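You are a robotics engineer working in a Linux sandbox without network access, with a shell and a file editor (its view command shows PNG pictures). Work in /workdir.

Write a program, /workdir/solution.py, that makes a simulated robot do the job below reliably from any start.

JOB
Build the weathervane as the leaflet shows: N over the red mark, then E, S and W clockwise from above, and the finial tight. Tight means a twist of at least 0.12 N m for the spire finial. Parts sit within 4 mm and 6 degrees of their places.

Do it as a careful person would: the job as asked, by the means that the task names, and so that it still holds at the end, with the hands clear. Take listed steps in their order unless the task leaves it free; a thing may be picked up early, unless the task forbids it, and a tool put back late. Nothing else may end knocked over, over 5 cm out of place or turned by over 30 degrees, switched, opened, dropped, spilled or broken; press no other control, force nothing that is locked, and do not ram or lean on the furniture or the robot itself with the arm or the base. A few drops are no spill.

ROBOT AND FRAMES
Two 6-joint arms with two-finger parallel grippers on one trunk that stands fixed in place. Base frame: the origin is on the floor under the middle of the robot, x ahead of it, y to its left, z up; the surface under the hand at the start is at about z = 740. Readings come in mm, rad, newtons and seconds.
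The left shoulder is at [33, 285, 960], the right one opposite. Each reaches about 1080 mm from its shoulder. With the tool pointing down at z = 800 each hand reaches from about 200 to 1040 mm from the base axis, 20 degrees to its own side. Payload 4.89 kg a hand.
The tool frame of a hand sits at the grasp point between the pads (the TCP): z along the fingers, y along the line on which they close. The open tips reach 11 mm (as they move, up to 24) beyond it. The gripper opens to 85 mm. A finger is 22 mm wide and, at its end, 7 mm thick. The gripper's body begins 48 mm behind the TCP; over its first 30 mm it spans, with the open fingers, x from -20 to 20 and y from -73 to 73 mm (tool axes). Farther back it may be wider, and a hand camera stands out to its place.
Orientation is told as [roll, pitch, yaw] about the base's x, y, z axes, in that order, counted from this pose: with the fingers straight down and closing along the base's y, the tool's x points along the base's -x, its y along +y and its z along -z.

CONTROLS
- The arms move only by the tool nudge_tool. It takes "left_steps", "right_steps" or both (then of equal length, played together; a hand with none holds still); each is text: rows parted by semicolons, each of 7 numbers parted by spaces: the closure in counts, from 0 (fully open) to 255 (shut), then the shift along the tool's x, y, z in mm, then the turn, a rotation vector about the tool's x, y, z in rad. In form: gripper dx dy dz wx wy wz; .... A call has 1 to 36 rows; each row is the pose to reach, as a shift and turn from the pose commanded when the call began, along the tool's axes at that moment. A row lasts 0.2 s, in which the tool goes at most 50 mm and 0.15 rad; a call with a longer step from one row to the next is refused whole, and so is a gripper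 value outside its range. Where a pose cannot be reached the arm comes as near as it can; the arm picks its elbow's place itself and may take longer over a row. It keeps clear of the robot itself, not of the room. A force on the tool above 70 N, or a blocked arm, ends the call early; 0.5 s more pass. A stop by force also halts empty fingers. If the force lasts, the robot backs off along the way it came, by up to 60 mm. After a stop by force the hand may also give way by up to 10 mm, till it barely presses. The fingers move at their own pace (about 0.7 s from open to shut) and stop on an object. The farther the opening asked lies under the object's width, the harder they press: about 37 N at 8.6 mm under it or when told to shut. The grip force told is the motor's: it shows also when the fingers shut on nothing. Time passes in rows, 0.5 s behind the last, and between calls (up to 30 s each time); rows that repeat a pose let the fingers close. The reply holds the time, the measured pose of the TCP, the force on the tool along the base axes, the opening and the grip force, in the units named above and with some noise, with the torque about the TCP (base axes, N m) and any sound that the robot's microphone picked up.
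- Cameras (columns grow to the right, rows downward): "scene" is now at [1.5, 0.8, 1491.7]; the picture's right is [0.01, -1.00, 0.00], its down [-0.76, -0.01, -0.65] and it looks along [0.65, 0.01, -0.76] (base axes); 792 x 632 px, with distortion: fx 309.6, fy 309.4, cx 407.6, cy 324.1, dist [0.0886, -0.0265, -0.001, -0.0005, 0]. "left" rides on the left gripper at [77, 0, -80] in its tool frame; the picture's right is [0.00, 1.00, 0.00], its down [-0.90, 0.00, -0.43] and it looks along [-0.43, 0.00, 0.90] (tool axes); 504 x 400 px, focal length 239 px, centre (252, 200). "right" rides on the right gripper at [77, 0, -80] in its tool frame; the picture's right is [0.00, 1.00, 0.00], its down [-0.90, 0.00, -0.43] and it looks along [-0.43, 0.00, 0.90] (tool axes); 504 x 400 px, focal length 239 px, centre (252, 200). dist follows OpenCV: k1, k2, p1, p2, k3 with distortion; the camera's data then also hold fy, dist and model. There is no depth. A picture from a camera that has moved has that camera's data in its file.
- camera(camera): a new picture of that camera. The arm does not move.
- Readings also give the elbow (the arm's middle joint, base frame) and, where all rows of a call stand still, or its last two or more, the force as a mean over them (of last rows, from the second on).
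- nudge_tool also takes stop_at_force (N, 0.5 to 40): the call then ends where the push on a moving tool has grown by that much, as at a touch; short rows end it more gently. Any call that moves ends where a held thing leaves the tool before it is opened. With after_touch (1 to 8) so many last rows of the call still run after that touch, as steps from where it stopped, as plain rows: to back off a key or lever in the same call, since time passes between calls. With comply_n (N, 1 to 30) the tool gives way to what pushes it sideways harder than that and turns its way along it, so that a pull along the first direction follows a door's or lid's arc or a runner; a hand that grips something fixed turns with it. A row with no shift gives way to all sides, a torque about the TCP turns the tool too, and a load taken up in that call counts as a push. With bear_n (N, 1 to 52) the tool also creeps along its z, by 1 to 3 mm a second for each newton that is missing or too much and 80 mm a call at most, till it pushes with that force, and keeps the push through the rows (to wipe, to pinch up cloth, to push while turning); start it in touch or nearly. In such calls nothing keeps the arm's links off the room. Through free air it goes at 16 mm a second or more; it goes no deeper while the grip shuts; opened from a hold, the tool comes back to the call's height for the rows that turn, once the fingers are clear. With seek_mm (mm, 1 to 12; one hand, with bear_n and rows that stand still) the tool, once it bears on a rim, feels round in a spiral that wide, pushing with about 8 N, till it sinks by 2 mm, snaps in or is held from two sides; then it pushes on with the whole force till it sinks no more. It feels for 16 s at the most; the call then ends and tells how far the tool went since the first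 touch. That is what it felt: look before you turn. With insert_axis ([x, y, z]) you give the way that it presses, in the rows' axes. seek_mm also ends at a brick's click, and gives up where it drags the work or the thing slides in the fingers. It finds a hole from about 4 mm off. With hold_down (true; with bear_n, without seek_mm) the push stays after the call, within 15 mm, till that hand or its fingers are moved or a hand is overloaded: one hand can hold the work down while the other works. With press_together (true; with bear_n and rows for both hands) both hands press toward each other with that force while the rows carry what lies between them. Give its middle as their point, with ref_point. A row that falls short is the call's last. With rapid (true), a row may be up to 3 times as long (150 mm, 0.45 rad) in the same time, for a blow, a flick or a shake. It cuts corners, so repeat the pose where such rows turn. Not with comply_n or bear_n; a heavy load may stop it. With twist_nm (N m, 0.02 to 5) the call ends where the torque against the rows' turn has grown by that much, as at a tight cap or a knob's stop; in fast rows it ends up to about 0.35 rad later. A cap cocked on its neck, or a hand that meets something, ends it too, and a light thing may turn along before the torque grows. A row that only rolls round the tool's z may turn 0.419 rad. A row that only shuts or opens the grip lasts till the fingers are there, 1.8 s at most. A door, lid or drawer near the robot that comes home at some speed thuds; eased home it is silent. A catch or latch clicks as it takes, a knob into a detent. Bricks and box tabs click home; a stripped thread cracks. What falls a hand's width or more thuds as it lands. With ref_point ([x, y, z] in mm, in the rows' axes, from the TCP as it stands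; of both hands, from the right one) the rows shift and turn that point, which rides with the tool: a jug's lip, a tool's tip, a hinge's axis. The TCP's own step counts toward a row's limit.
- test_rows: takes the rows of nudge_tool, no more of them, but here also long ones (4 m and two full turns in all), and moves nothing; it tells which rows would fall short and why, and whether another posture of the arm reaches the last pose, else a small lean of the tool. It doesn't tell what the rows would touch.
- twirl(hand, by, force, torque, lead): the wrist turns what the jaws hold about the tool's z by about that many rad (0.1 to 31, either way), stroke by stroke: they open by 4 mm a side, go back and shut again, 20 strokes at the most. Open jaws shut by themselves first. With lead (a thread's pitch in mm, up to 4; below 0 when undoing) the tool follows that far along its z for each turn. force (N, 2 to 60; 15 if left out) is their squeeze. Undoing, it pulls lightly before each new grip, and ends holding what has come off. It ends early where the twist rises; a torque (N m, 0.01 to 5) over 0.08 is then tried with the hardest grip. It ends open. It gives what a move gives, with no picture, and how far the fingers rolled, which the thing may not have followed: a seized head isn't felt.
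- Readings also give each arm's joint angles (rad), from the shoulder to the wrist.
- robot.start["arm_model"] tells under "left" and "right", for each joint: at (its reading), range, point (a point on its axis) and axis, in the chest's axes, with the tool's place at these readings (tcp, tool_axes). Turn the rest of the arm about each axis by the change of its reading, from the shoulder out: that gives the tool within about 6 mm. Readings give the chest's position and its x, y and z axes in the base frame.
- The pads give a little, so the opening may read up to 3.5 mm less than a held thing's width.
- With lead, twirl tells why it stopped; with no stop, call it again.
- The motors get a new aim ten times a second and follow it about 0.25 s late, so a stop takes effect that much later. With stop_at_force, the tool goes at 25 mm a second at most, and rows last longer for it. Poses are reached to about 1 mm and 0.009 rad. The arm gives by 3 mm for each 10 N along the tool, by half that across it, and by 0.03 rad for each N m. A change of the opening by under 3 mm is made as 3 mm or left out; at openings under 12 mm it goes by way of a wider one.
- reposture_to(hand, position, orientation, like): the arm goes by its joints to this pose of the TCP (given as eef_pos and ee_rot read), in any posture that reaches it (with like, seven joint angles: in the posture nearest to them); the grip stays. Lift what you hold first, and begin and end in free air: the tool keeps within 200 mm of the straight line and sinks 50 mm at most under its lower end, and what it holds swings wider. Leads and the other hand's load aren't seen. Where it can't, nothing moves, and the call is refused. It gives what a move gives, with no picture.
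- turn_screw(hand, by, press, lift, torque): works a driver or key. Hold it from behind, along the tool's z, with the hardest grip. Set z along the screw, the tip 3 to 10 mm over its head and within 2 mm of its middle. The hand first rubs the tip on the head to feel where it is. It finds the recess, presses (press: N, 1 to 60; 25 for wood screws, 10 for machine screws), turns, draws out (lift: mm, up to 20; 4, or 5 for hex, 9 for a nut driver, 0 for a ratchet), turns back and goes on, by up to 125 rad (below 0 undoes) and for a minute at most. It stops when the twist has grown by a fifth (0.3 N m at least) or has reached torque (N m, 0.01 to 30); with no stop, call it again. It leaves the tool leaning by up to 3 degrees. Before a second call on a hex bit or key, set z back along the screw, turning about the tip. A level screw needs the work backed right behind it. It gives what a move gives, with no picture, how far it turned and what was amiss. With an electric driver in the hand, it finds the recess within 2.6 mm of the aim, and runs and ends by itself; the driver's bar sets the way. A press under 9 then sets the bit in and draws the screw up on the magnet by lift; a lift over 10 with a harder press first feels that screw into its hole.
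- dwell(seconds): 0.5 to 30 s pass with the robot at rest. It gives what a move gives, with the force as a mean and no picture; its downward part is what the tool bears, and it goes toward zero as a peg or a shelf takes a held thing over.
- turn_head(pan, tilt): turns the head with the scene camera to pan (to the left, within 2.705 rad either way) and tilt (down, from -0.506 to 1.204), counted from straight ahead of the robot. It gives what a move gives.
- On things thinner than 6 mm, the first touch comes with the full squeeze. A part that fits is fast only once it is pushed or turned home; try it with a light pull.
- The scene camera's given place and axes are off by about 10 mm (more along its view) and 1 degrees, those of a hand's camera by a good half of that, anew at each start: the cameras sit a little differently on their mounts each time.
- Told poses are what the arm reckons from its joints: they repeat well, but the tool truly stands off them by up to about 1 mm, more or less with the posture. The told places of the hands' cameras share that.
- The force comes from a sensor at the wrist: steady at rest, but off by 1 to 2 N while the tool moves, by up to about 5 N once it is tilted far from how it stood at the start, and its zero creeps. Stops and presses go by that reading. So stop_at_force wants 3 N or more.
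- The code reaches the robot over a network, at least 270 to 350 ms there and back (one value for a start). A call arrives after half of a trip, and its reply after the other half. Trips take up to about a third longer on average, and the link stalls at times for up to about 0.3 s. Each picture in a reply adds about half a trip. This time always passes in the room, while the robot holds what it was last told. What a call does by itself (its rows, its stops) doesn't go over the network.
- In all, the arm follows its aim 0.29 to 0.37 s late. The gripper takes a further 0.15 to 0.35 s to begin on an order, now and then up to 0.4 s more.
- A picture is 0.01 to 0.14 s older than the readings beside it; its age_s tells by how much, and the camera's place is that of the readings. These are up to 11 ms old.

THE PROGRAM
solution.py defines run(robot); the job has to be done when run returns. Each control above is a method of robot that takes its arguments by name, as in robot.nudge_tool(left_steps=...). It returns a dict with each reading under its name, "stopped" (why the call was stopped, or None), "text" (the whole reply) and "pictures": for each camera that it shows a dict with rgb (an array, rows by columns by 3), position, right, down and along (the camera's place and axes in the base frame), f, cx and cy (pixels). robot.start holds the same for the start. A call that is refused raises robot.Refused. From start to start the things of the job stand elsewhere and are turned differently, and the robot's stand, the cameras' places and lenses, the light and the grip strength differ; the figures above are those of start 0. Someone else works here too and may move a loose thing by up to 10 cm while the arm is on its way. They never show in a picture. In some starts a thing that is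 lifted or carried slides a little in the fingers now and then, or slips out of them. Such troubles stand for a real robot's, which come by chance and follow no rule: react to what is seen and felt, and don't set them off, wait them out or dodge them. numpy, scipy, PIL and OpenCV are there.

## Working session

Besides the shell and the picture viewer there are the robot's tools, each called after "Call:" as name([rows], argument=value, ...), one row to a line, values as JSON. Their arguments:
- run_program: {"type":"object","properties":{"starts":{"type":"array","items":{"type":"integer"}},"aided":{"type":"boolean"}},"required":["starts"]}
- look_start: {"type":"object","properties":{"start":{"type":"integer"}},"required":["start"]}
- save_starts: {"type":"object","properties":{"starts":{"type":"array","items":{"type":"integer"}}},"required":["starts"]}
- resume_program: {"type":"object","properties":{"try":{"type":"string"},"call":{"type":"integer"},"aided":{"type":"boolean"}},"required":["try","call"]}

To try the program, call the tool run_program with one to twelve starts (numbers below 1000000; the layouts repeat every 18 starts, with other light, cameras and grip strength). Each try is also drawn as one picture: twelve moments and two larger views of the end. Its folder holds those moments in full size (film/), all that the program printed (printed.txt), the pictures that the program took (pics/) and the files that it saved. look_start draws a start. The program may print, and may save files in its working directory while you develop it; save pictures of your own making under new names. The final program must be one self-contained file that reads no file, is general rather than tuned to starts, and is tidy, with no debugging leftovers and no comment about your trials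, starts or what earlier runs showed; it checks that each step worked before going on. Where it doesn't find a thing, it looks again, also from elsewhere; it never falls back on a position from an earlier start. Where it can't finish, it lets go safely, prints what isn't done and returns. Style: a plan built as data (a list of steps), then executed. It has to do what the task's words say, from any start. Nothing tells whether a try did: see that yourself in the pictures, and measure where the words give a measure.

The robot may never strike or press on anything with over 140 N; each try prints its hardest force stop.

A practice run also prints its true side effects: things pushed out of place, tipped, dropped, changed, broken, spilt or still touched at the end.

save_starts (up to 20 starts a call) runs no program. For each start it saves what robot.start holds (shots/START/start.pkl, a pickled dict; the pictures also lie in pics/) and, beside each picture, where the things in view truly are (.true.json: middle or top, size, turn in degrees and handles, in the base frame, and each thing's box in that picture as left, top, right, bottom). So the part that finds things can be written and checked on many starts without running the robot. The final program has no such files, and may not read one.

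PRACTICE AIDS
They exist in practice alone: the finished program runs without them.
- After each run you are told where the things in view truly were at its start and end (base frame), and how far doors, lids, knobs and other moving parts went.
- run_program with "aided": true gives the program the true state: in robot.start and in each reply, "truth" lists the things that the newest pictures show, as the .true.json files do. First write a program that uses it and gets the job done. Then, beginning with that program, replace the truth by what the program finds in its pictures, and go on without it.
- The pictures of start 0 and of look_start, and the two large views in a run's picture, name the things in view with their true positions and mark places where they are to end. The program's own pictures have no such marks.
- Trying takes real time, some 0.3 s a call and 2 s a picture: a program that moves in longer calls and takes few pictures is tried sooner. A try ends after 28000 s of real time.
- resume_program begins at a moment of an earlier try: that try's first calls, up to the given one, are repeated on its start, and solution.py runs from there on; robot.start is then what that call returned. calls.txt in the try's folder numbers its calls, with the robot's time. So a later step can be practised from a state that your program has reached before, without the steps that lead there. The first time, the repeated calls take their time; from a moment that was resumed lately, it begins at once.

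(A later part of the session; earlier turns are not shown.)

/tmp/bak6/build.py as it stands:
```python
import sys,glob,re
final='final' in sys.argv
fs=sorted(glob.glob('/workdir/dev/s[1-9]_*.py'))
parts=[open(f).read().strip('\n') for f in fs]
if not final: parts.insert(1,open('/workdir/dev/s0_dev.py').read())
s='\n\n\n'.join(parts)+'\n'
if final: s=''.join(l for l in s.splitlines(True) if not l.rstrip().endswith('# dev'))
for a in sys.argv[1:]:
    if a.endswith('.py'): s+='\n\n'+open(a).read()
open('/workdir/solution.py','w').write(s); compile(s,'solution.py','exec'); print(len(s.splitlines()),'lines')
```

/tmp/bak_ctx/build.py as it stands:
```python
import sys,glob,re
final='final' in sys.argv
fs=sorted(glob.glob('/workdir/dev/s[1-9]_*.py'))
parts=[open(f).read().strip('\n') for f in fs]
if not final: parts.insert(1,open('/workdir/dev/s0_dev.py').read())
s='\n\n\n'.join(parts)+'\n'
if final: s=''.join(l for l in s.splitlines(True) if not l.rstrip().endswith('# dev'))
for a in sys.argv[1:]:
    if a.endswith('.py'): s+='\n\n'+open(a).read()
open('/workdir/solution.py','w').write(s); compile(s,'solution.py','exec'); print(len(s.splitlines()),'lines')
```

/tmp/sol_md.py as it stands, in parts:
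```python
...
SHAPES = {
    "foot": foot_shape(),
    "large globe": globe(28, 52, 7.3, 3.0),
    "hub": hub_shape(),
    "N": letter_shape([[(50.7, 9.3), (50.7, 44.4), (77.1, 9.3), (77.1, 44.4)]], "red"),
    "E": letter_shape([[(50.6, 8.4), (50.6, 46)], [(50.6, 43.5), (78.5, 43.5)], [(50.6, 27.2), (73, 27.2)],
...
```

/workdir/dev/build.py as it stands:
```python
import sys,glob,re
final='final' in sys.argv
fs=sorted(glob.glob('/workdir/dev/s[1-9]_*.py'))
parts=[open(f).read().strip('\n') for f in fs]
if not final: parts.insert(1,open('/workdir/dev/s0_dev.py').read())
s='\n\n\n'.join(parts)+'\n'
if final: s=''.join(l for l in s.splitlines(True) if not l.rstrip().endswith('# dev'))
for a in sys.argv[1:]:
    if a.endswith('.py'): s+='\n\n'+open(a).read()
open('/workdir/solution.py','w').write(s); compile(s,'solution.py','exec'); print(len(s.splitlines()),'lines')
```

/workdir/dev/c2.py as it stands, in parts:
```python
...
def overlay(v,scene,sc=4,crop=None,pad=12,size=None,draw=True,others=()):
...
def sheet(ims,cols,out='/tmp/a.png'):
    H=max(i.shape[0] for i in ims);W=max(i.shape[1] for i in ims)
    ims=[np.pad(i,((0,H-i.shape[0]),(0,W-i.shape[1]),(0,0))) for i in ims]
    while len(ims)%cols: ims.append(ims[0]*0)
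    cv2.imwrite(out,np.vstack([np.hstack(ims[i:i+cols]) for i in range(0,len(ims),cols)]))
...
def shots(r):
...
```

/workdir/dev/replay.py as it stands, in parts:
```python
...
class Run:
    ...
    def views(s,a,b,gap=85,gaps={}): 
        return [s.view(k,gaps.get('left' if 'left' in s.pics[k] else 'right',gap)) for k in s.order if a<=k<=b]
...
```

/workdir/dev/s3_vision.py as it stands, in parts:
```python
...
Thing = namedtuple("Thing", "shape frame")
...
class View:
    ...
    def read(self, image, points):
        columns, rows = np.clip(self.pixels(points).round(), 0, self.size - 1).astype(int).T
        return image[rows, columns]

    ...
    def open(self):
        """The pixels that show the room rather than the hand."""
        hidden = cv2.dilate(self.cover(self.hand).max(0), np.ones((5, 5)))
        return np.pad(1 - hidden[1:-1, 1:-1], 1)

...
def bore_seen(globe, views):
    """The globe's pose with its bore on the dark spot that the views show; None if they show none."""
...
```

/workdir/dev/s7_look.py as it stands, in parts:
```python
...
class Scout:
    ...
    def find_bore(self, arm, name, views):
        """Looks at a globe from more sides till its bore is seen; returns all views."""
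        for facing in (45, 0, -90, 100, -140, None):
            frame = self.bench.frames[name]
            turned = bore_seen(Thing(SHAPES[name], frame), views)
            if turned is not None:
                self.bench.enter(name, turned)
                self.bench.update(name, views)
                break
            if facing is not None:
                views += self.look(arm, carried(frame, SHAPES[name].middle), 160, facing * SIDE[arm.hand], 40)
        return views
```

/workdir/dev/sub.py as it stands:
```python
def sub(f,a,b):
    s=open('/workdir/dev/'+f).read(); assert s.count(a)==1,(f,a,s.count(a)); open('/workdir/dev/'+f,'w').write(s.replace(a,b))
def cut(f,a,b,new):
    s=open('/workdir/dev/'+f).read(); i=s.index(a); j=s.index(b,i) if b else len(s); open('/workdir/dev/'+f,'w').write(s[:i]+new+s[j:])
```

```bash
cd /workdir/dev; cat s5_world.py
```

```text
# ---------------------------------------------------------------- the bench

FAIR, GOOD = 0.3, 0.55
LOOSE, ON_TABLE = (5, 5, 5, 8, 8, 8), (20, 20, 0.3, 0.01, 0.01, 5)
AT_REST, ON_MAST = (1.5, 1.5, 0.1, 0.01, 0.01, 0.3), (0.6, 0.6, 0.15, 0.8, 0.8, 1.5)
ALONG_MAST = (0.6, 0.6, 4, 1.5, 1.5, 1.5)
UPRIGHT = [np.eye(4)]
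ANYHOW = UPRIGHT + [turn("x", 90), turn("x", -90), turn("y", 90), turn("y", -90), turn("x", 180)]


@lru_cache(maxsize=None)
def telltale(name):
    """The solids by which a thing is sought. What a board's pegs hold tells its ends apart."""
    if name not in FLAT[1:]:
        return SHAPES[name]
    return Shape(SHAPES[name].solids[:1]
                 + [SHAPES[names[0]].solids[0].placed(place) for names, place in STOCK.get(name, ())])


def levelled(name, frame):
    """The pose with the last errors taken out if the thing is seen to stand on the table or on a board."""
    middle = SHAPES[name].middle
    for other in symmetries(name):
        level = pointed(frame @ other @ shift(*middle), UP) @ shift(*-middle)
        for floor in (TABLE, TABLE + 18):
            if abs(level[2, 3] - floor) < 2 and difference(level, frame @ other)[1] < (7 if name in GLOBES else 3):
                return shift(z=floor - level[2, 3]) @ level
    return frame


class Bench:
    """Where the things on the table are, as far as the pictures have shown it."""

    def __init__(self):
        self.frames = {}
        self.mounted = []
        self.last_seen = {}
        self.mirages = []
        self.table = np.array([[250.0, -540.0], [1030.0, 540.0]])

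    def find_edges(self, views):
        """Moves the bounds of the table top, which begin at a safe guess, to where its colour ends."""
        for end, axis, lines in ((1, 0, range(950, 1400, 4)), (1, 1, range(480, 850, 4)),
                                 (0, 0, range(100, 500, 4)), (0, 1, range(-900, -450, 4))):
            along = range(400, 1000, 10) if axis else range(-300, 500, 10)
            spots = np.array(list(product(lines, along, [TABLE])))[:, [axis, 1 - axis, 2]]
            outward = np.eye(3)[axis] * (12 if end else -12)
            steps, counts = np.zeros((2, len(spots)))
            for view in views:
                r, light, b = np.moveaxis(np.log(cv2.blur(view.smooth, (3, 3)) + 6) - view.camera.tone, 2, 0)
                table = np.exp(-((r - b) / 0.08) ** 2 - (light / 0.6) ** 2)
                seen = view.sees(spots - outward) & view.sees(spots + outward)
                steps += seen * (view.read(table, spots - outward) - view.read(table, spots + outward))
                counts += seen
            contrast = steps.reshape(len(lines), -1).sum(1) / (counts.reshape(len(lines), -1).sum(1) + 10)
            if contrast.max() > 0.2:
                self.table[end, axis] = lines[contrast.argmax()]

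    def disbelieve(self, name):
        """Forgets a part that a close look did not show, and distrusts what looks like it there."""
        self.mirages.append((name, carried(self.frames.pop(name), SHAPES[name].middle)))

    def sunk(self, name, frame):
        """How deep a part at this pose would reach into the table or a board."""
        points = carried(frame, SHAPES[name].points)
        slabs = [SHAPES[key].solids[0].planes @ inverse(self.frames[key]) for key in STOCK if key in self.frames]
        sides = [planes[planes[:, 2] > -0.5] for planes in slabs] + [np.array([[*UP, -TABLE]])]
        return -min((points @ planes[:, :3].T + planes[:, 3]).max(1).min() for planes in sides)

    def credible(self, name, frame):
        """Whether a part may be at this pose: not sunk, not on the leaflet with its drawings, nor at a mirage."""
        middle = carried(frame, SHAPES[name].middle)
        beside = (SHAPES["leaflet"].solids[0].planes @ inverse(self.frames["leaflet"]) @ np.r_[middle, 1]).max()
        return (self.sunk(name, frame) < 8 and beside > 9
                and all(other != name or np.linalg.norm(middle - place) > 12 for other, place in self.mirages))

    def things(self, but=(), changed=()):
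        frames = {**self.frames, **dict(changed)}
        return [Thing(SHAPES[name], frame) for name, frame in frames.items() if name not in but]

    def moved(self, name, frame):
        """The poses that change if a thing stands so: the foot carries what is mounted on it."""
        riders = self.mounted if name == "foot" else []
        return {name: frame, **{rider: frame @ inverse(self.frames[name]) @ self.frames[rider] for rider in riders}}

    def enter(self, name, frame):
        """Takes note of a thing's pose, and that the table reaches at least as far as a thing that stands flat."""
        self.frames.update(self.moved(name, frame))
        self.last_seen[name] = carried(frame, SHAPES[name].middle)
        if name in FLAT:
            corners = np.vstack([carried(frame, SHAPES[name].points)[:, :2], self.table])
            self.table = np.array([corners.min(0), corners.max(0)])

    def eased(self, frame):
        """The pose in which an upright part comes off a peg without wedging and taking the board along.

        That is a slight lean towards the board's middle, the way that the board would tip.
        """
        offsets = [(self.frames[board] - frame)[:3, 3] * (1, 1, 0) for board in STOCK if board in self.frames]
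        lean = sum(0.022 * unit(offset) for offset in offsets if np.linalg.norm(offset) < 135)
        return pointed(frame, UP + lean) if angle_between(frame[:3, 2], UP) < 6 else frame

    def refine(self, name, frame, views, but=(), slack=None):
        """The fitted pose, and how well it explains the pictures, from 0 to 1.

        With a given slack the thing is expected there, so that less of it has to be in view.
        """
        changed, least = self.moved(name, frame), 0.05 if slack else 0.2
        slack = slack or (ON_TABLE if name in FLAT else LOOSE)
        reaches = (24, 24, 16, 12, 8, 5, 3, 2) if name in FLAT[1:] else (6, 4, 3, 2)
        others = self.things([name, *but], changed)
        frame, matched = fit(Thing(SHAPES[name], frame), views, others, slack, reaches=reaches)
        if name not in FLAT and not self.credible(name, frame):
            return frame, 0.0
        hiding = self.things([name, *but, *STOCK], changed)
        return frame, matched * support(Thing(telltale(name), frame), views, hiding, least)

    def hub_rise(self, view, most):
        """How far above its seat the view shows the hub, which may have been raised by so much at the most."""
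        seat = self.frames["hub"]
        fits = [self.refine("hub", shift(z=z) @ seat, [view], slack=ALONG_MAST) for z in np.linspace(0, most, 3)]
        note("hub rise", [("%.1f" % (f - seat)[2, 3], "%.2f" % m) for f, m in fits])  # dev
        return (max(fits, key=lambda pair: pair[1])[0] - seat)[2, 3]

    def update(self, name, views, slack=None):
        """Fits a thing anew to fresh views, in doubt trying other postures too; tells whether it is there."""
        frame, merit = self.refine(name, self.frames[name], views, slack=slack)
        note("update", len(views), merit, np.array(difference(frame, self.frames[name])), against(name, frame))  # dev
        if merit < GOOD and not slack and name not in GLOBES:
            clues = [(view, view.evidence(self.things([name, *STOCK]))) for view in views]
            middle = carried(frame, SHAPES[name].middle)
            for start in self.settle(name, middle, clues, ANYHOW)[:3]:
                other, better = self.refine(name, start, views)
                note("  other", better, np.array(difference(other, frame)), against(name, other))  # dev
                better -= 0.03 + np.linalg.norm(carried(other, SHAPES[name].middle) - middle) / 200
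                if better > merit:
                    frame, merit = other, better
        if merit > FAIR:
            self.enter(name, levelled(name, frame))
        return merit > FAIR

    def check(self, views):
        """Forgets the parts that are gone from their places, and follows the larger things to their new ones."""
        for name in [name for name in self.frames if name not in self.mounted]:
            frame, merit = self.refine(name, self.frames[name], views)
            note("check", merit, against(name, frame))  # dev
            if merit > FAIR and difference(frame, self.frames[name])[0] > 4:
                self.enter(name, frame)
            if merit < GOOD and name in FLAT:
                self.find([name], views, least=merit + 0.1)
            elif merit < FAIR:
                del self.frames[name]

    def free_spots(self):
        """Some spots of the table in easy reach that are far from everything."""
        spots = np.array(list(product(range(420, 860, 20), range(-440, 460, 20), [TABLE])))
        tree = cKDTree(np.vstack([carried(frame, shape.surface)[:, :2] for shape, frame in self.things()]))
        room = np.minimum(tree.query(spots[:, :2])[0], np.minimum(spots[:, :2] - self.table[0],
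                                                                    self.table[1] - spots[:, :2]).min(1))
        chosen = []
        for _ in range(4):
            chosen.append(spots[room.argmax()])
            room[np.linalg.norm(spots - chosen[-1], axis=1) < 120] = 0
        return chosen

    def places(self, names, clues):
        """Where to try for such things: on their pegs, on the build, and where their paint is seen."""
        shape, flat = telltale(names[0]), names[0] in FLAT
        homes = [(board, place) for board in STOCK for held, place in STOCK[board] if names[0] in held]
        homes += [(step.on, step.place) for step in PLAN if step.part in names and step.part in self.last_seen]
        places = [carried(self.frames[base] @ place, shape.middle) for base, place in homes if base in self.frames]
        axes = [np.arange(low, high, 10 if flat else 4) for low, high in self.table.T]
        heights = TABLE + np.array([shape.middle[2]] if flat else (6, 18, 30, 42, 54))
        spots = np.stack(np.meshgrid(*axes, heights, indexing="ij"), axis=3)
        return places + [spot for spot in sightings(shape, clues, spots, 3 if flat else 8)
                         if all(np.linalg.norm(spot - place) > 25 for place in places)]

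    def settle(self, name, place, clues, postures):
        """The pose near a place that the clues speak for most, for each posture; a board's both ways round."""
        shape = telltale(name)
        size = shape.solids[0].radius
        spread = (size / 8, size / 8, 0, 0, 0, 8) if name in FLAT else (4, 4, 4, 7, 7, 10)
        random = np.random.default_rng(0)
        found = []
        for posture in UPRIGHT if name in FLAT else postures:
            frames = np.array([shift(*place) @ turn("z", yaw) @ posture @ shift(*-shape.middle)
                               for yaw in range(0, 360, 6)])
            frames = jiggled(np.repeat(frames, 12, axis=0), shape.middle, spread, random)
            found.append(anneal(shape, frames, clues, spread))
        best = [frame for frame, _ in sorted(found, key=lambda pair: -pair[1])]
        return best + [best[0] @ turn("z", 180)] if name in STOCK else best

    def find(self, names, views, postures=UPRIGHT, least=FAIR):
        """Looks all over the table for things that resemble each other; returns those that it found."""
        clues = [(view, view.evidence(self.things([*names, *STOCK]))) for view in views]
        tries = [[max((self.refine(name, frame, views, names)
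                       for frame in self.settle(name, place, clues, postures)[:3]), key=lambda pair: pair[1])
                  for name in names] for place in self.places(names, clues)]
        rivals = Obstacles(self.things(names if names[0] in FLAT else [*names, *FLAT]))
        rows, taken = [], []
        for row in sorted(tries, key=lambda row: -max(merit for _, merit in row)):
            best = np.argmax([merit for _, merit in row])
            points = carried(row[best][0], SHAPES[names[best]].surface[::5])
            if all(np.mean(tree.query(points)[0] < 4) < 0.3 for tree in (rivals.tree, *taken)):
                rows.append(row)
                taken.append(cKDTree(points))
        merits = np.array([[merit for _, merit in row] for row in rows]).reshape(-1, len(names))
        found = {names[k]: rows[i][k][0] for i, k in zip(*linear_sum_assignment(-merits)) if merits[i, k] > least}
        for name, frame in found.items():
            self.enter(name, frame)
        note("find", names, merits.max(0) if merits.size else None, [against(n, f) for n, f in found.items()])  # dev
        return found


def read_letter(frame, views):
    """Which letter the arm at this pose bears; None if no view shows it from the side."""
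    view = max(views, key=lambda v: abs(unit(v.frame[:3, 3] - carried(frame, (64, 0, 27))) @ frame[:3, 1]))
    spots = np.array(list(product(range(45, 84), [0], range(12, 48))), float)
    seen = view.sees(carried(frame, spots))
    if abs(unit(view.frame[:3, 3] - carried(frame, (64, 0, 27))) @ frame[:3, 1]) < 0.4 or seen.mean() < 0.8:
        return None
    drawn = {name: np.any([solid.holds(spots) for solid in SHAPES[name].solids], axis=0) for name in LETTERS}
    likeness = {name: max(np.corrcoef(drawn[name][seen], -np.log(6 + view.read(
        view.smooth[:, :, 1], carried(frame, spots[seen] + (dx, 0, dz)))))[0, 1]
        for dx, dz in product(range(-2, 3), range(-3, 4))) for name in LETTERS}
    note("letter", (100 * np.array(list(likeness.values()))).astype(int))  # dev
    return max(likeness, key=likeness.get) if max(likeness.values()) > 0.45 else None
```

```bash
cd /workdir/dev; grep -n "def bore_seen" -A45 s3_vision.py; cat > /tmp/v168.py <<'E'
exec(open('/workdir/dev/c2.py').read())
S=shots('047_start168')
ims=[]
for i in (17,18,19,20,21,22,23,24,25,26):
    v=S[i]; f=S[25].frames.get('large globe',S[24].frames['large globe'])
    ims.append(overlay(v,[(SHAPES['large globe'],S[24].frames['large globe'])],size=300,draw=False))
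sheet(ims,5)
print(S[24].frames['large globe'])
E
python /tmp/v168.py
```

```text
308:def bore_seen(globe, views):
309-    """The globe's pose with its bore on the dark spot that the views show; None if they show none."""
310-    shape, frame = globe
311-    centred = frame @ shift(*shape.middle)
312-    count = np.arange(2000)
313-    heights, angles = count / 1000 - 0.9995, count * np.pi * (3 - np.sqrt(5))
314-    axes = np.c_[np.sqrt(1 - heights[:, None] ** 2) * np.c_[np.cos(angles), np.sin(angles)], heights].astype(np.float32)
315-    apart = np.degrees(np.arccos(np.clip(axes @ axes.T, -1, 1)))
316-    core, rim = apart < 11, (apart > 21) & (apart < 30)
317-    spot = core / core.sum(1, np.float32, keepdims=True) - rim * (3 / rim.sum(1, np.float32, keepdims=True))
318-    votes, clearest = np.zeros((2, len(axes)))
319-    for view, end in product(views, (1, -1)):
320-        points = centred[:3, 3] + end * axes * (shape.middle[2] - 1)
321-        square = ramp(end * (unit(view.frame[:3, 3] - points) * axes).sum(1), 0.35, 0.55)
322-        dark = np.where(view.sees(points), view.read(view.paints[PAINTS.index("hole")], points), 1)
323-        clearest = np.maximum(clearest, square * (spot @ dark))
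324-        votes += square * view.sees(points) * (np.maximum(spot @ dark, 0) - 0.2)
325-    best = votes.argmax()
326-    note("bore", votes[best], clearest[best])  # dev
327-    if votes[best] < 0.3 or clearest[best] < 0.65:
328-        return None
329-    axis = np.maximum(votes - 0.6 * votes[best], 0) * (apart[best] < 15) @ axes
330-    return pointed(centred, axis * np.sign(axis @ frame[:3, 2])) @ shift(*-shape.middle)
331-
332-
333-def measured(load, views, others):
334-    """A held thing with its pose in the hand as the views show it, the first being that hand's own; None if hidden.
335-
336-    It can slide and turn between the pads. One view cannot tell how far off it is, so with only one a slide is
337-    taken to have gone downwards.
338-    """
339-    (shape, held), tool = load, views[0].tool
340-    shown, whole = (exposure(Thing(shape, tool @ held), views[0], hiding).sum() for hiding in (others, []))
341-    if shown < 0.6 * whole:
342-        note("load hidden")  # dev
343-        return None
344-    pads = tool @ PADS @ turn("y", np.degrees(np.arctan2(-tool[2, 0], -tool[2, 2])))
345-    sideways = 0.7 if len(views) == 1 else 5
346-    swing = 1 if any(shape is SHAPES[name] for name in GLOBES) else 3
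347-
348-    def refined(start):
349-        pivot = pose(pads[:3, :3], carried(start, shape.middle))
350-        frame, matched = fit(Thing(shape, start), views, others, (sideways, 0.3, 3, 0.3, swing, 0.3), pivot,
351-                             (10, 6, 4, 3, 2))
352-        slide = unscrew(inverse(pads) @ frame @ inverse(tool @ held) @ pads)
353-        unlikely = abs(slide[0]) / sideways / 40 + abs(slide[2]) / 400 + abs(slide[4]) / swing / 3
[[  0.62   0.52   0.58 874.96]
 [ -0.78   0.39   0.49 264.59]
 [  0.03  -0.76   0.65 750.93]
 [  0.     0.     0.     1.  ]]
```

View /tmp/a.png

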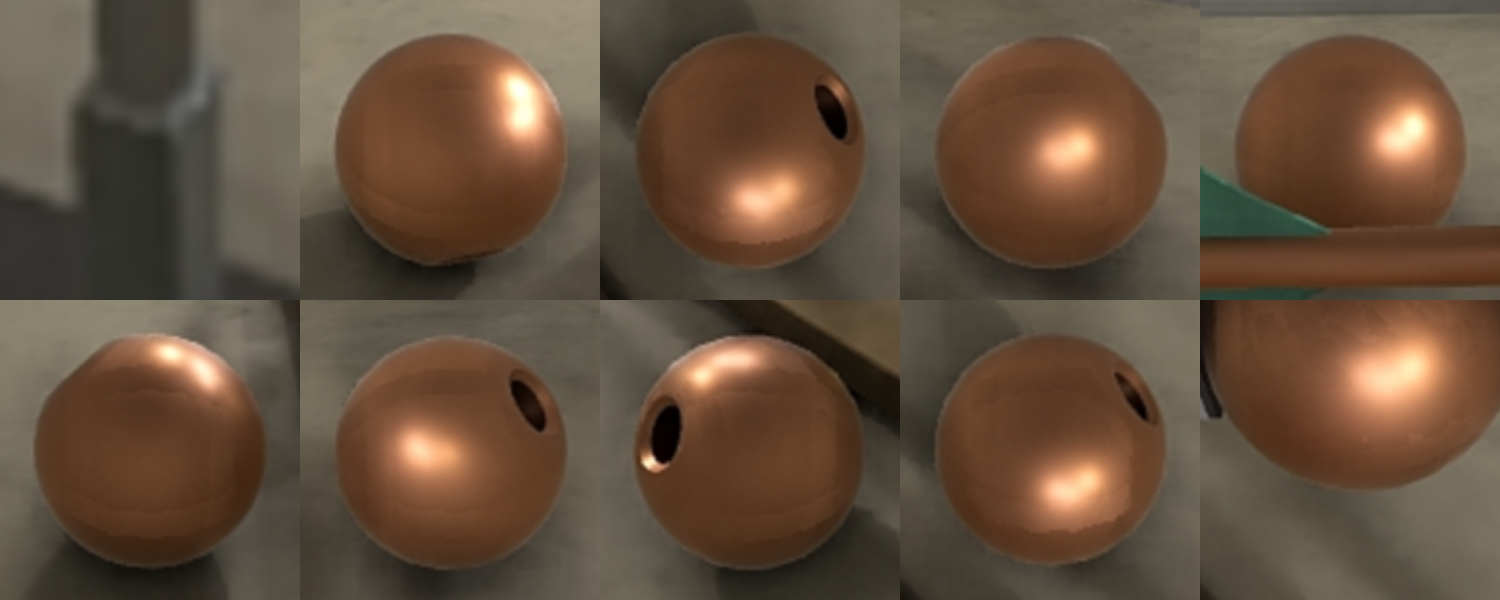

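```bash
cd /workdir/runs; for f in */log.txt; do grep -H "\] bore" $f | awk -v f=$f '{printf "%s %s/%s ", $1, $3,$4} END {print ""}' | sed "s#$f:##g" | sed "s#^#$(dirname $f) #" ; done | grep "\[" | awk '{ for(i=2;i<=NF;i++) if ($i ~ /\//) {split($i,a,"/"); if (a[1]>=0.3 && a[2]<0.65) {print; break}} }' | cut -c1-220; echo; cat */log.txt | grep -c "\] bore"
```

```text
020_start24 [19] 0.43/0.62 [20] 0.43/0.62 [21] 0.43/0.62 [22] 0.43/0.62 [23] 0.88/0.61 [24] 1.67/0.99 [98] 1.14/0.98 
020_start7 [29] 1.11/0.98 [39] 1.41/0.99 [143] 0.85/0.63 [144] 1.43/0.82 [153] 0.84/0.70 
036_start132 [19] 0.40/0.53 [20] 0.40/0.53 [21] 0.40/0.53 [22] 0.40/0.53 [23] 0.67/0.53 [24] 1.39/0.91 [66] 1.21/0.92 
046_start135 [19] 1.16/0.89 [71] 0.81/0.63 [72] 0.68/0.63 [73] 0.74/0.63 [74] 0.74/0.63 [75] 0.72/0.63 [76] 0.72/0.63 
047_start168 [19] 0.42/0.56 [20] 0.42/0.56 [21] 0.42/0.56 [22] 0.42/0.56 [23] 0.84/0.60 [24] 1.32/0.63 [45] 0.23/0.33 [46] 0.71/0.66 [88] 1.03/0.99 
047_start169 [19] 1.18/0.95 [71] 0.60/0.70 [86] 0.80/0.62 [87] 1.40/0.80 

156
```

```bash
cd /workdir/runs; grep -nE "TROUBLE|MISS|HANDOVER|no way|put |slid|shown|LOST|move " 047_start165/log.txt | cut -c1-150 | sed 's/  */ /g'
```

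```text
19:[19] move large globe left 10.87 [-4.9 0. 31. ] 56 slant 44
26:[21] put direct [0. 0.]
34:[26] move hub left 19.07 [-11.3 0. 26.6] 77 slant 42
41:[28] put direct [0. 0.]
50:[33] move N right 64.89 [17.3 0. 20.8] 12 slant 14
57:[35] put direct [0. 0.]
68:[40] move E right 33.67 [11.6 -0. 27.4] 12 slant 12
75:[42] put direct [0. 0.]
86:[47] move S right 34.13 [11.6 0. 27.4] 12 slant 12
93:[49] put direct [0. 0.]
104:[54] move W right 63.69 [17.3 0. 20.8] 12 slant 14
112:[58] shown W@[529.9 -71.1 970.6]
113:[58] put direct [0. 0.]
127:[65] move small globe left 35.18 [-5.5 0. 27.5] 39 slant 30
134:[67] put direct [0. 0.]
135:[67] left LOST 26.80 [974.2 221.4 829. ] stopped in row 4 (left hand): the held thing left the tool; the commanded pose is now the measured one
136:[67] TROUBLE the part left the fingers
153:[82] move arrow left 29.70 [-2. -0.5 29.8] 17 slant 15
160:[84] put STOPOVER [580. 40. 740.] 0 0 [0. 0.]
164:[87] shown arrow@[543.6 53.3 967.2]
165:[87] put STOPOVER [580. 40. 740.] 0 0 [0. 0.]
182:[97] move small globe left 32.03 [10. 0. 22.6] 39 slant 65
189:[99] put STOPOVER [580. 300. 740.] 0 0 [0. 0.]
197:[102] move small globe left 26.50 [-6.6 0. 26.8] 39 slant 37
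204:[104] put direct [0. 0.]
212:[109] move ring left 17.32 [-0. 0. 25.3] 22 slant 0
219:[111] put direct [0. 0.]
227:[116] move arrow left 26.07 [-0. 0. 27.7] 17 slant 0
235:[120] shown arrow@[539.1 61.6 971.8]
236:[120] put direct [0. 0.]
240:[121] put STOPOVER [ 0. 0. 176.] 90 0 [0. 0.]
248:[124] move arrow left 41.39 [-2.1 0. 29.8] 17 slant 15
255:[126] put direct [0. 0.]
264:[131] move finial left 39.90 [-1.1 0. 25.8] 23 slant 3
271:[133] put direct [0. 0.]
```

```bash
cd /workdir/runs; grep -n "" 046_start135/log.txt | awk -F'[][]' '$2>=69 && $2<=92' | cut -c1-150 | sed 's/  */ /g' | head -60; cat > /tmp/v135.py <<'E'
exec(open('/workdir/dev/c2.py').read())
S=shots('046_start135')
ims=[]
for i in range(69,79):
    v=S[i]
    ims.append(overlay(v,[(SHAPES['small globe'],S[75].frames['small globe'])],size=300,draw=False))
sheet(ims,5)
print(S[76].frames['small globe'])
E
python /tmp/v135.py
```

```text
143:[69] update 2 0.83 [1.8 2.5] W@[ 531.2 -101.4 863.9]
144:[69] letter [41 13 11 88]
145:[71] update 2 0.83 [1.5 1.7] small globe@[916.9 250.2 740.1]
146:[71] bore 0.81 0.63
147:[72] bore 0.68 0.63
148:[73] bore 0.74 0.63
149:[74] bore 0.74 0.63
150:[75] bore 0.72 0.63
151:[76] bore 0.72 0.63
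152:[76] move small globe left 33.49 [-5.5 0. 27.5] 39 slant 30
153:[77] before 0.78 [1.9 0.8]
154:[77] final [0. 0.] small globe@[916.4 249.1 740. ]
155:[77] gap 38.30 [ 0.4 0.4 0.2 0.1 -0.1 0.1] [-0.4 -0.4 0.7]
156:[77] weight small globe [0.4 0.2 0.4]
157:[78] load 1 0.68 [-0.2 0.4 -0.2 -0. 0.1 -0. ]
158:[78] held small globe@[916.9 249.5 785.9]
159:[78] put direct [0. 0.]
160:[79] load 1 0.67 [-0.1 0.4 -0.3 -0. 0.1 -0. ]
161:[79] held small globe@[556.7 -68.2 977.6]
162:[79] update 1 0.52 [0.6 0. ] foot@[535.1 -69.4 740. ]
163:[79] spare 324.28
164:[79] lower False [-0.4 0.2 5.3] [ 0.2 -0.4 -0.3]
165:[81] update 2 0.70 [0.8 0.6] small globe@[535.9 -69.4 867.9]
166:[83] update 2 0.66 [0.8 2.7] ring@[739.2 276. 767.9]
167:[83] move ring left 19.01 [-0. 0. 25.3] 22 slant 0
168:[84] before 0.78 [0.7 1.8]
169:[84] final [0.2 0.8] ring@[739.3 275.9 767.9]
170:[84] gap 22.00 [ 0.1 0.5 -0. 0. 0.2 0.1] [0.1 0.4 0.2]
171:[84] weight ring [0.4 0.3 0.1]
172:[85] load 1 0.50 [-0.2 0.1 -0.3 0. 0.4 -0. ]
173:[85] held ring@[739.2 275.6 814.3]
174:[85] put direct [0. 0.]
175:[85] left LOST 0.00 [603.4 33.2 964.4] stopped in row 9 (left hand): the held thing left the tool; the commanded pose is now the measured one
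176:[85] TROUBLE the part left the fingers
177:[91] check 0.77 foot@[535.5 -69.5 740. ]
178:[91] check 0.59 leaflet@[1012.9 -283.7 740.2]
179:[91] check 0.84 globe board@[729. 268.6 740.1]
180:[91] check 0.67 letter board@[ 758.9 -257.4 739.7]
181:[91] check 0.50 arrow@[824.9 280.9 772.2]
182:[91] check 0.82 finial@[ 612.4 -443.8 741.6]
183:[91] find ['ring'] [0.8] ['ring@[638.5 93.3 756.6]']
[[ -0.16   0.99   0.   916.34]
 [ -0.99  -0.16   0.   249.1 ]
 [  0.    -0.     1.   740.  ]
 [  0.     0.     0.     1.  ]]
```

View /tmp/a.png

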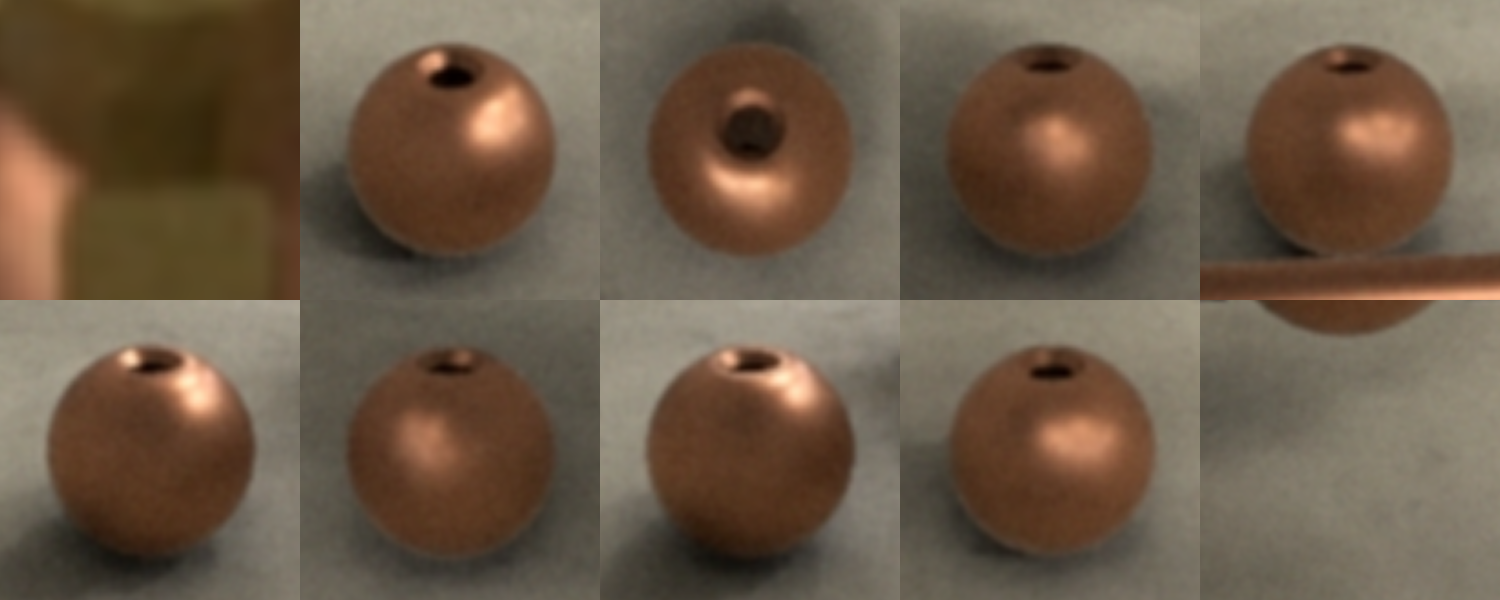

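```bash
cd /workdir/dev; python - <<'E'
exec(open('sub.py').read())
sub('s3_vision.py','''def bore_seen(globe, views):
    """The globe's pose with its bore on the dark spot that the views show; None if they show none."""''','''def bore_seen(globe, views, least):
    """The globe's pose with its bore on the dark spot that the views show; None if they show none so clearly."""''')
sub('s3_vision.py','clearest[best] < 0.65:','clearest[best] < least:')
sub('s7_look.py','''        """Looks at a globe from more sides till its bore is seen; returns all views."""
        for facing in (45, 0, -90, 100, -140, None):
            frame = self.bench.frames[name]
            turned = bore_seen(Thing(SHAPES[name], frame), views)
''','''        """Looks at a globe from more sides till its bore is seen, in the end even faintly; returns all views."""
        for facing in (45, 0, -90, 100, -140, None):
            frame = self.bench.frames[name]
            turned = bore_seen(Thing(SHAPES[name], frame), views, 0.4 if facing is None else 0.65)
''')
E
cat > /tmp/vb.py <<'E'
exec(open('/workdir/dev/c2.py').read())
def note(*a): print('     ',*a)
for run,name,a,b in (('047_start168','large globe',17,24),('020_start24','large globe',17,24),('036_start132','large globe',17,24),('046_start135','small globe',69,76),('047_start169','small globe',84,87),('020_start7','small globe',141,144)):
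    try: S=shots(run)
    except Exception as e: print(run,e); continue
    print(run)
    fr=S[b].frames[name]; print('  used',fr[:3,2])
    V=S[a:b]
    for k in range(2,len(V)+1):
        t=bore_seen(Thing(SHAPES[name],S[a+2].frames[name]),V[:k],0.4)
        print('  ',k,None if t is None else t[:3,2])
E
python /tmp/vb.py 2>&1 | paste -sd' ' | sed 's/ \(0[0-9][0-9]_start\)/\n\1/g; s/  */ /g; s/bore/\n   bore/g' | cut -c1-150
```

```text
047_start168 used [0.58 0.49 0.65] 
   bore 0.0 0.0 2 None 
   bore 0.4783204299609766 0.6495792578902835 3 [ 0.6 -0.44 0.66] 
   bore 0.4783204299609766 0.6495792578902835 4 [ 0.6 -0.44 0.66] 
   bore 0.4783204299609766 0.6495792578902835 5 [ 0.6 -0.44 0.66] 
   bore 0.4783204299609766 0.6495792578902835 6 [ 0.6 -0.44 0.66] 
   bore 0.8818223122964561 0.6495792578902835 7 [ 0.6 -0.44 0.66]
020_start24 used [0.6 0.53 0.6 ] 
   bore 0.0 -0.0 2 None 
   bore 0.1959431695298972 0.3296892016692625 3 None 
   bore 0.1959431695298972 0.3296892016692625 4 None 
   bore 0.1959431695298972 0.3296892016692625 5 None 
   bore 0.1959431695298972 0.3296892016692625 6 None 
   bore 0.5405967489667838 0.4994080685279341 7 [ 0.63 -0.45 0.64]
036_start132 used [0.82 0.3 0.49] 
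   bore 0.0 -0.0 2 None 
   bore 0.5060901065446993 0.6826377481692438 3 [ 0.61 -0.42 0.67] 
   bore 0.5060901065446993 0.6826377481692438 4 [ 0.61 -0.42 0.67] 
   bore 0.5060901065446993 0.6826377481692438 5 [ 0.61 -0.42 0.67] 
   bore 0.5060901065446993 0.6826377481692438 6 [ 0.61 -0.42 0.67] 
   bore 0.8525620475077889 0.6063151782098042 7 [ 0.61 -0.46 0.65]
046_start135 used [0. 0. 1.] 
   bore 0.28554451403463516 0.4513266101680899 2 None 
   bore 0.6461180448532104 0.5920739769935608 3 [-0.07 -0.1 0.99] 
   bore 0.5219502496685299 0.5920739769935608 4 [-0.05 -0.09 0.99] 
   bore 0.49171544601136796 0.5920739769935608 5 [-0.05 -0.08 1. ] 
   bore 0.49171544601136796 0.5920739769935608 6 [-0.05 -0.08 1. ] 
   bore 0.4190697155436762 0.5920739769935608 7 [-0.05 -0.06 1. ]
047_start169 used [-0. 0. 1.] 
   bore 0.3827868103981018 0.5827867984771729 2 [-0.02 -0.05 1. ] 
   bore 0.7968384623527527 0.6294042468070984 3 [-0.03 -0.08 1. ]
020_start7 used [-0. 0. 1.] 
   bore 0.5402014702558517 0.6347254514694214 2 [-0.05 -0.03 1. ] 
   bore 0.8371577560901642 0.5794320106506348 3 [-0.06 -0.06 1. ]
```

```bash
cd /workdir/dev; mkdir -p bak10 && cp s*.py bak10/; python build.py final && cp ../solution.py final_v5.py; diff final_v4.py final_v5.py; awk 'length>120' ../solution.py; grep -nE "note\(|DEV|against|# dev|pickle|open\(" ../solution.py; python -m pyflakes ../solution.py 2>&1 | head; python -c "import ast;ast.parse(open('/workdir/solution.py').read())"
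```

```text
2093 lines
648,649c648,649
< def bore_seen(globe, views):
<     """The globe's pose with its bore on the dark spot that the views show; None if they show none."""
---
> def bore_seen(globe, views, least):
>     """The globe's pose with its bore on the dark spot that the views show; None if they show none so clearly."""
666c666
<     if votes[best] < 0.3 or clearest[best] < 0.65:
---
>     if votes[best] < 0.3 or clearest[best] < least:
1555c1555
<         """Looks at a globe from more sides till its bore is seen; returns all views."""
---
>         """Looks at a globe from more sides till its bore is seen, in the end even faintly; returns all views."""
1558c1558
<             turned = bore_seen(Thing(SHAPES[name], frame), views)
---
>             turned = bore_seen(Thing(SHAPES[name], frame), views, 0.4 if facing is None else 0.65)
413:    def open(self):
445:        """What speaks for and against each paint; nothing where the hand or other things are seen."""
python3.13: No module named pyflakes
```

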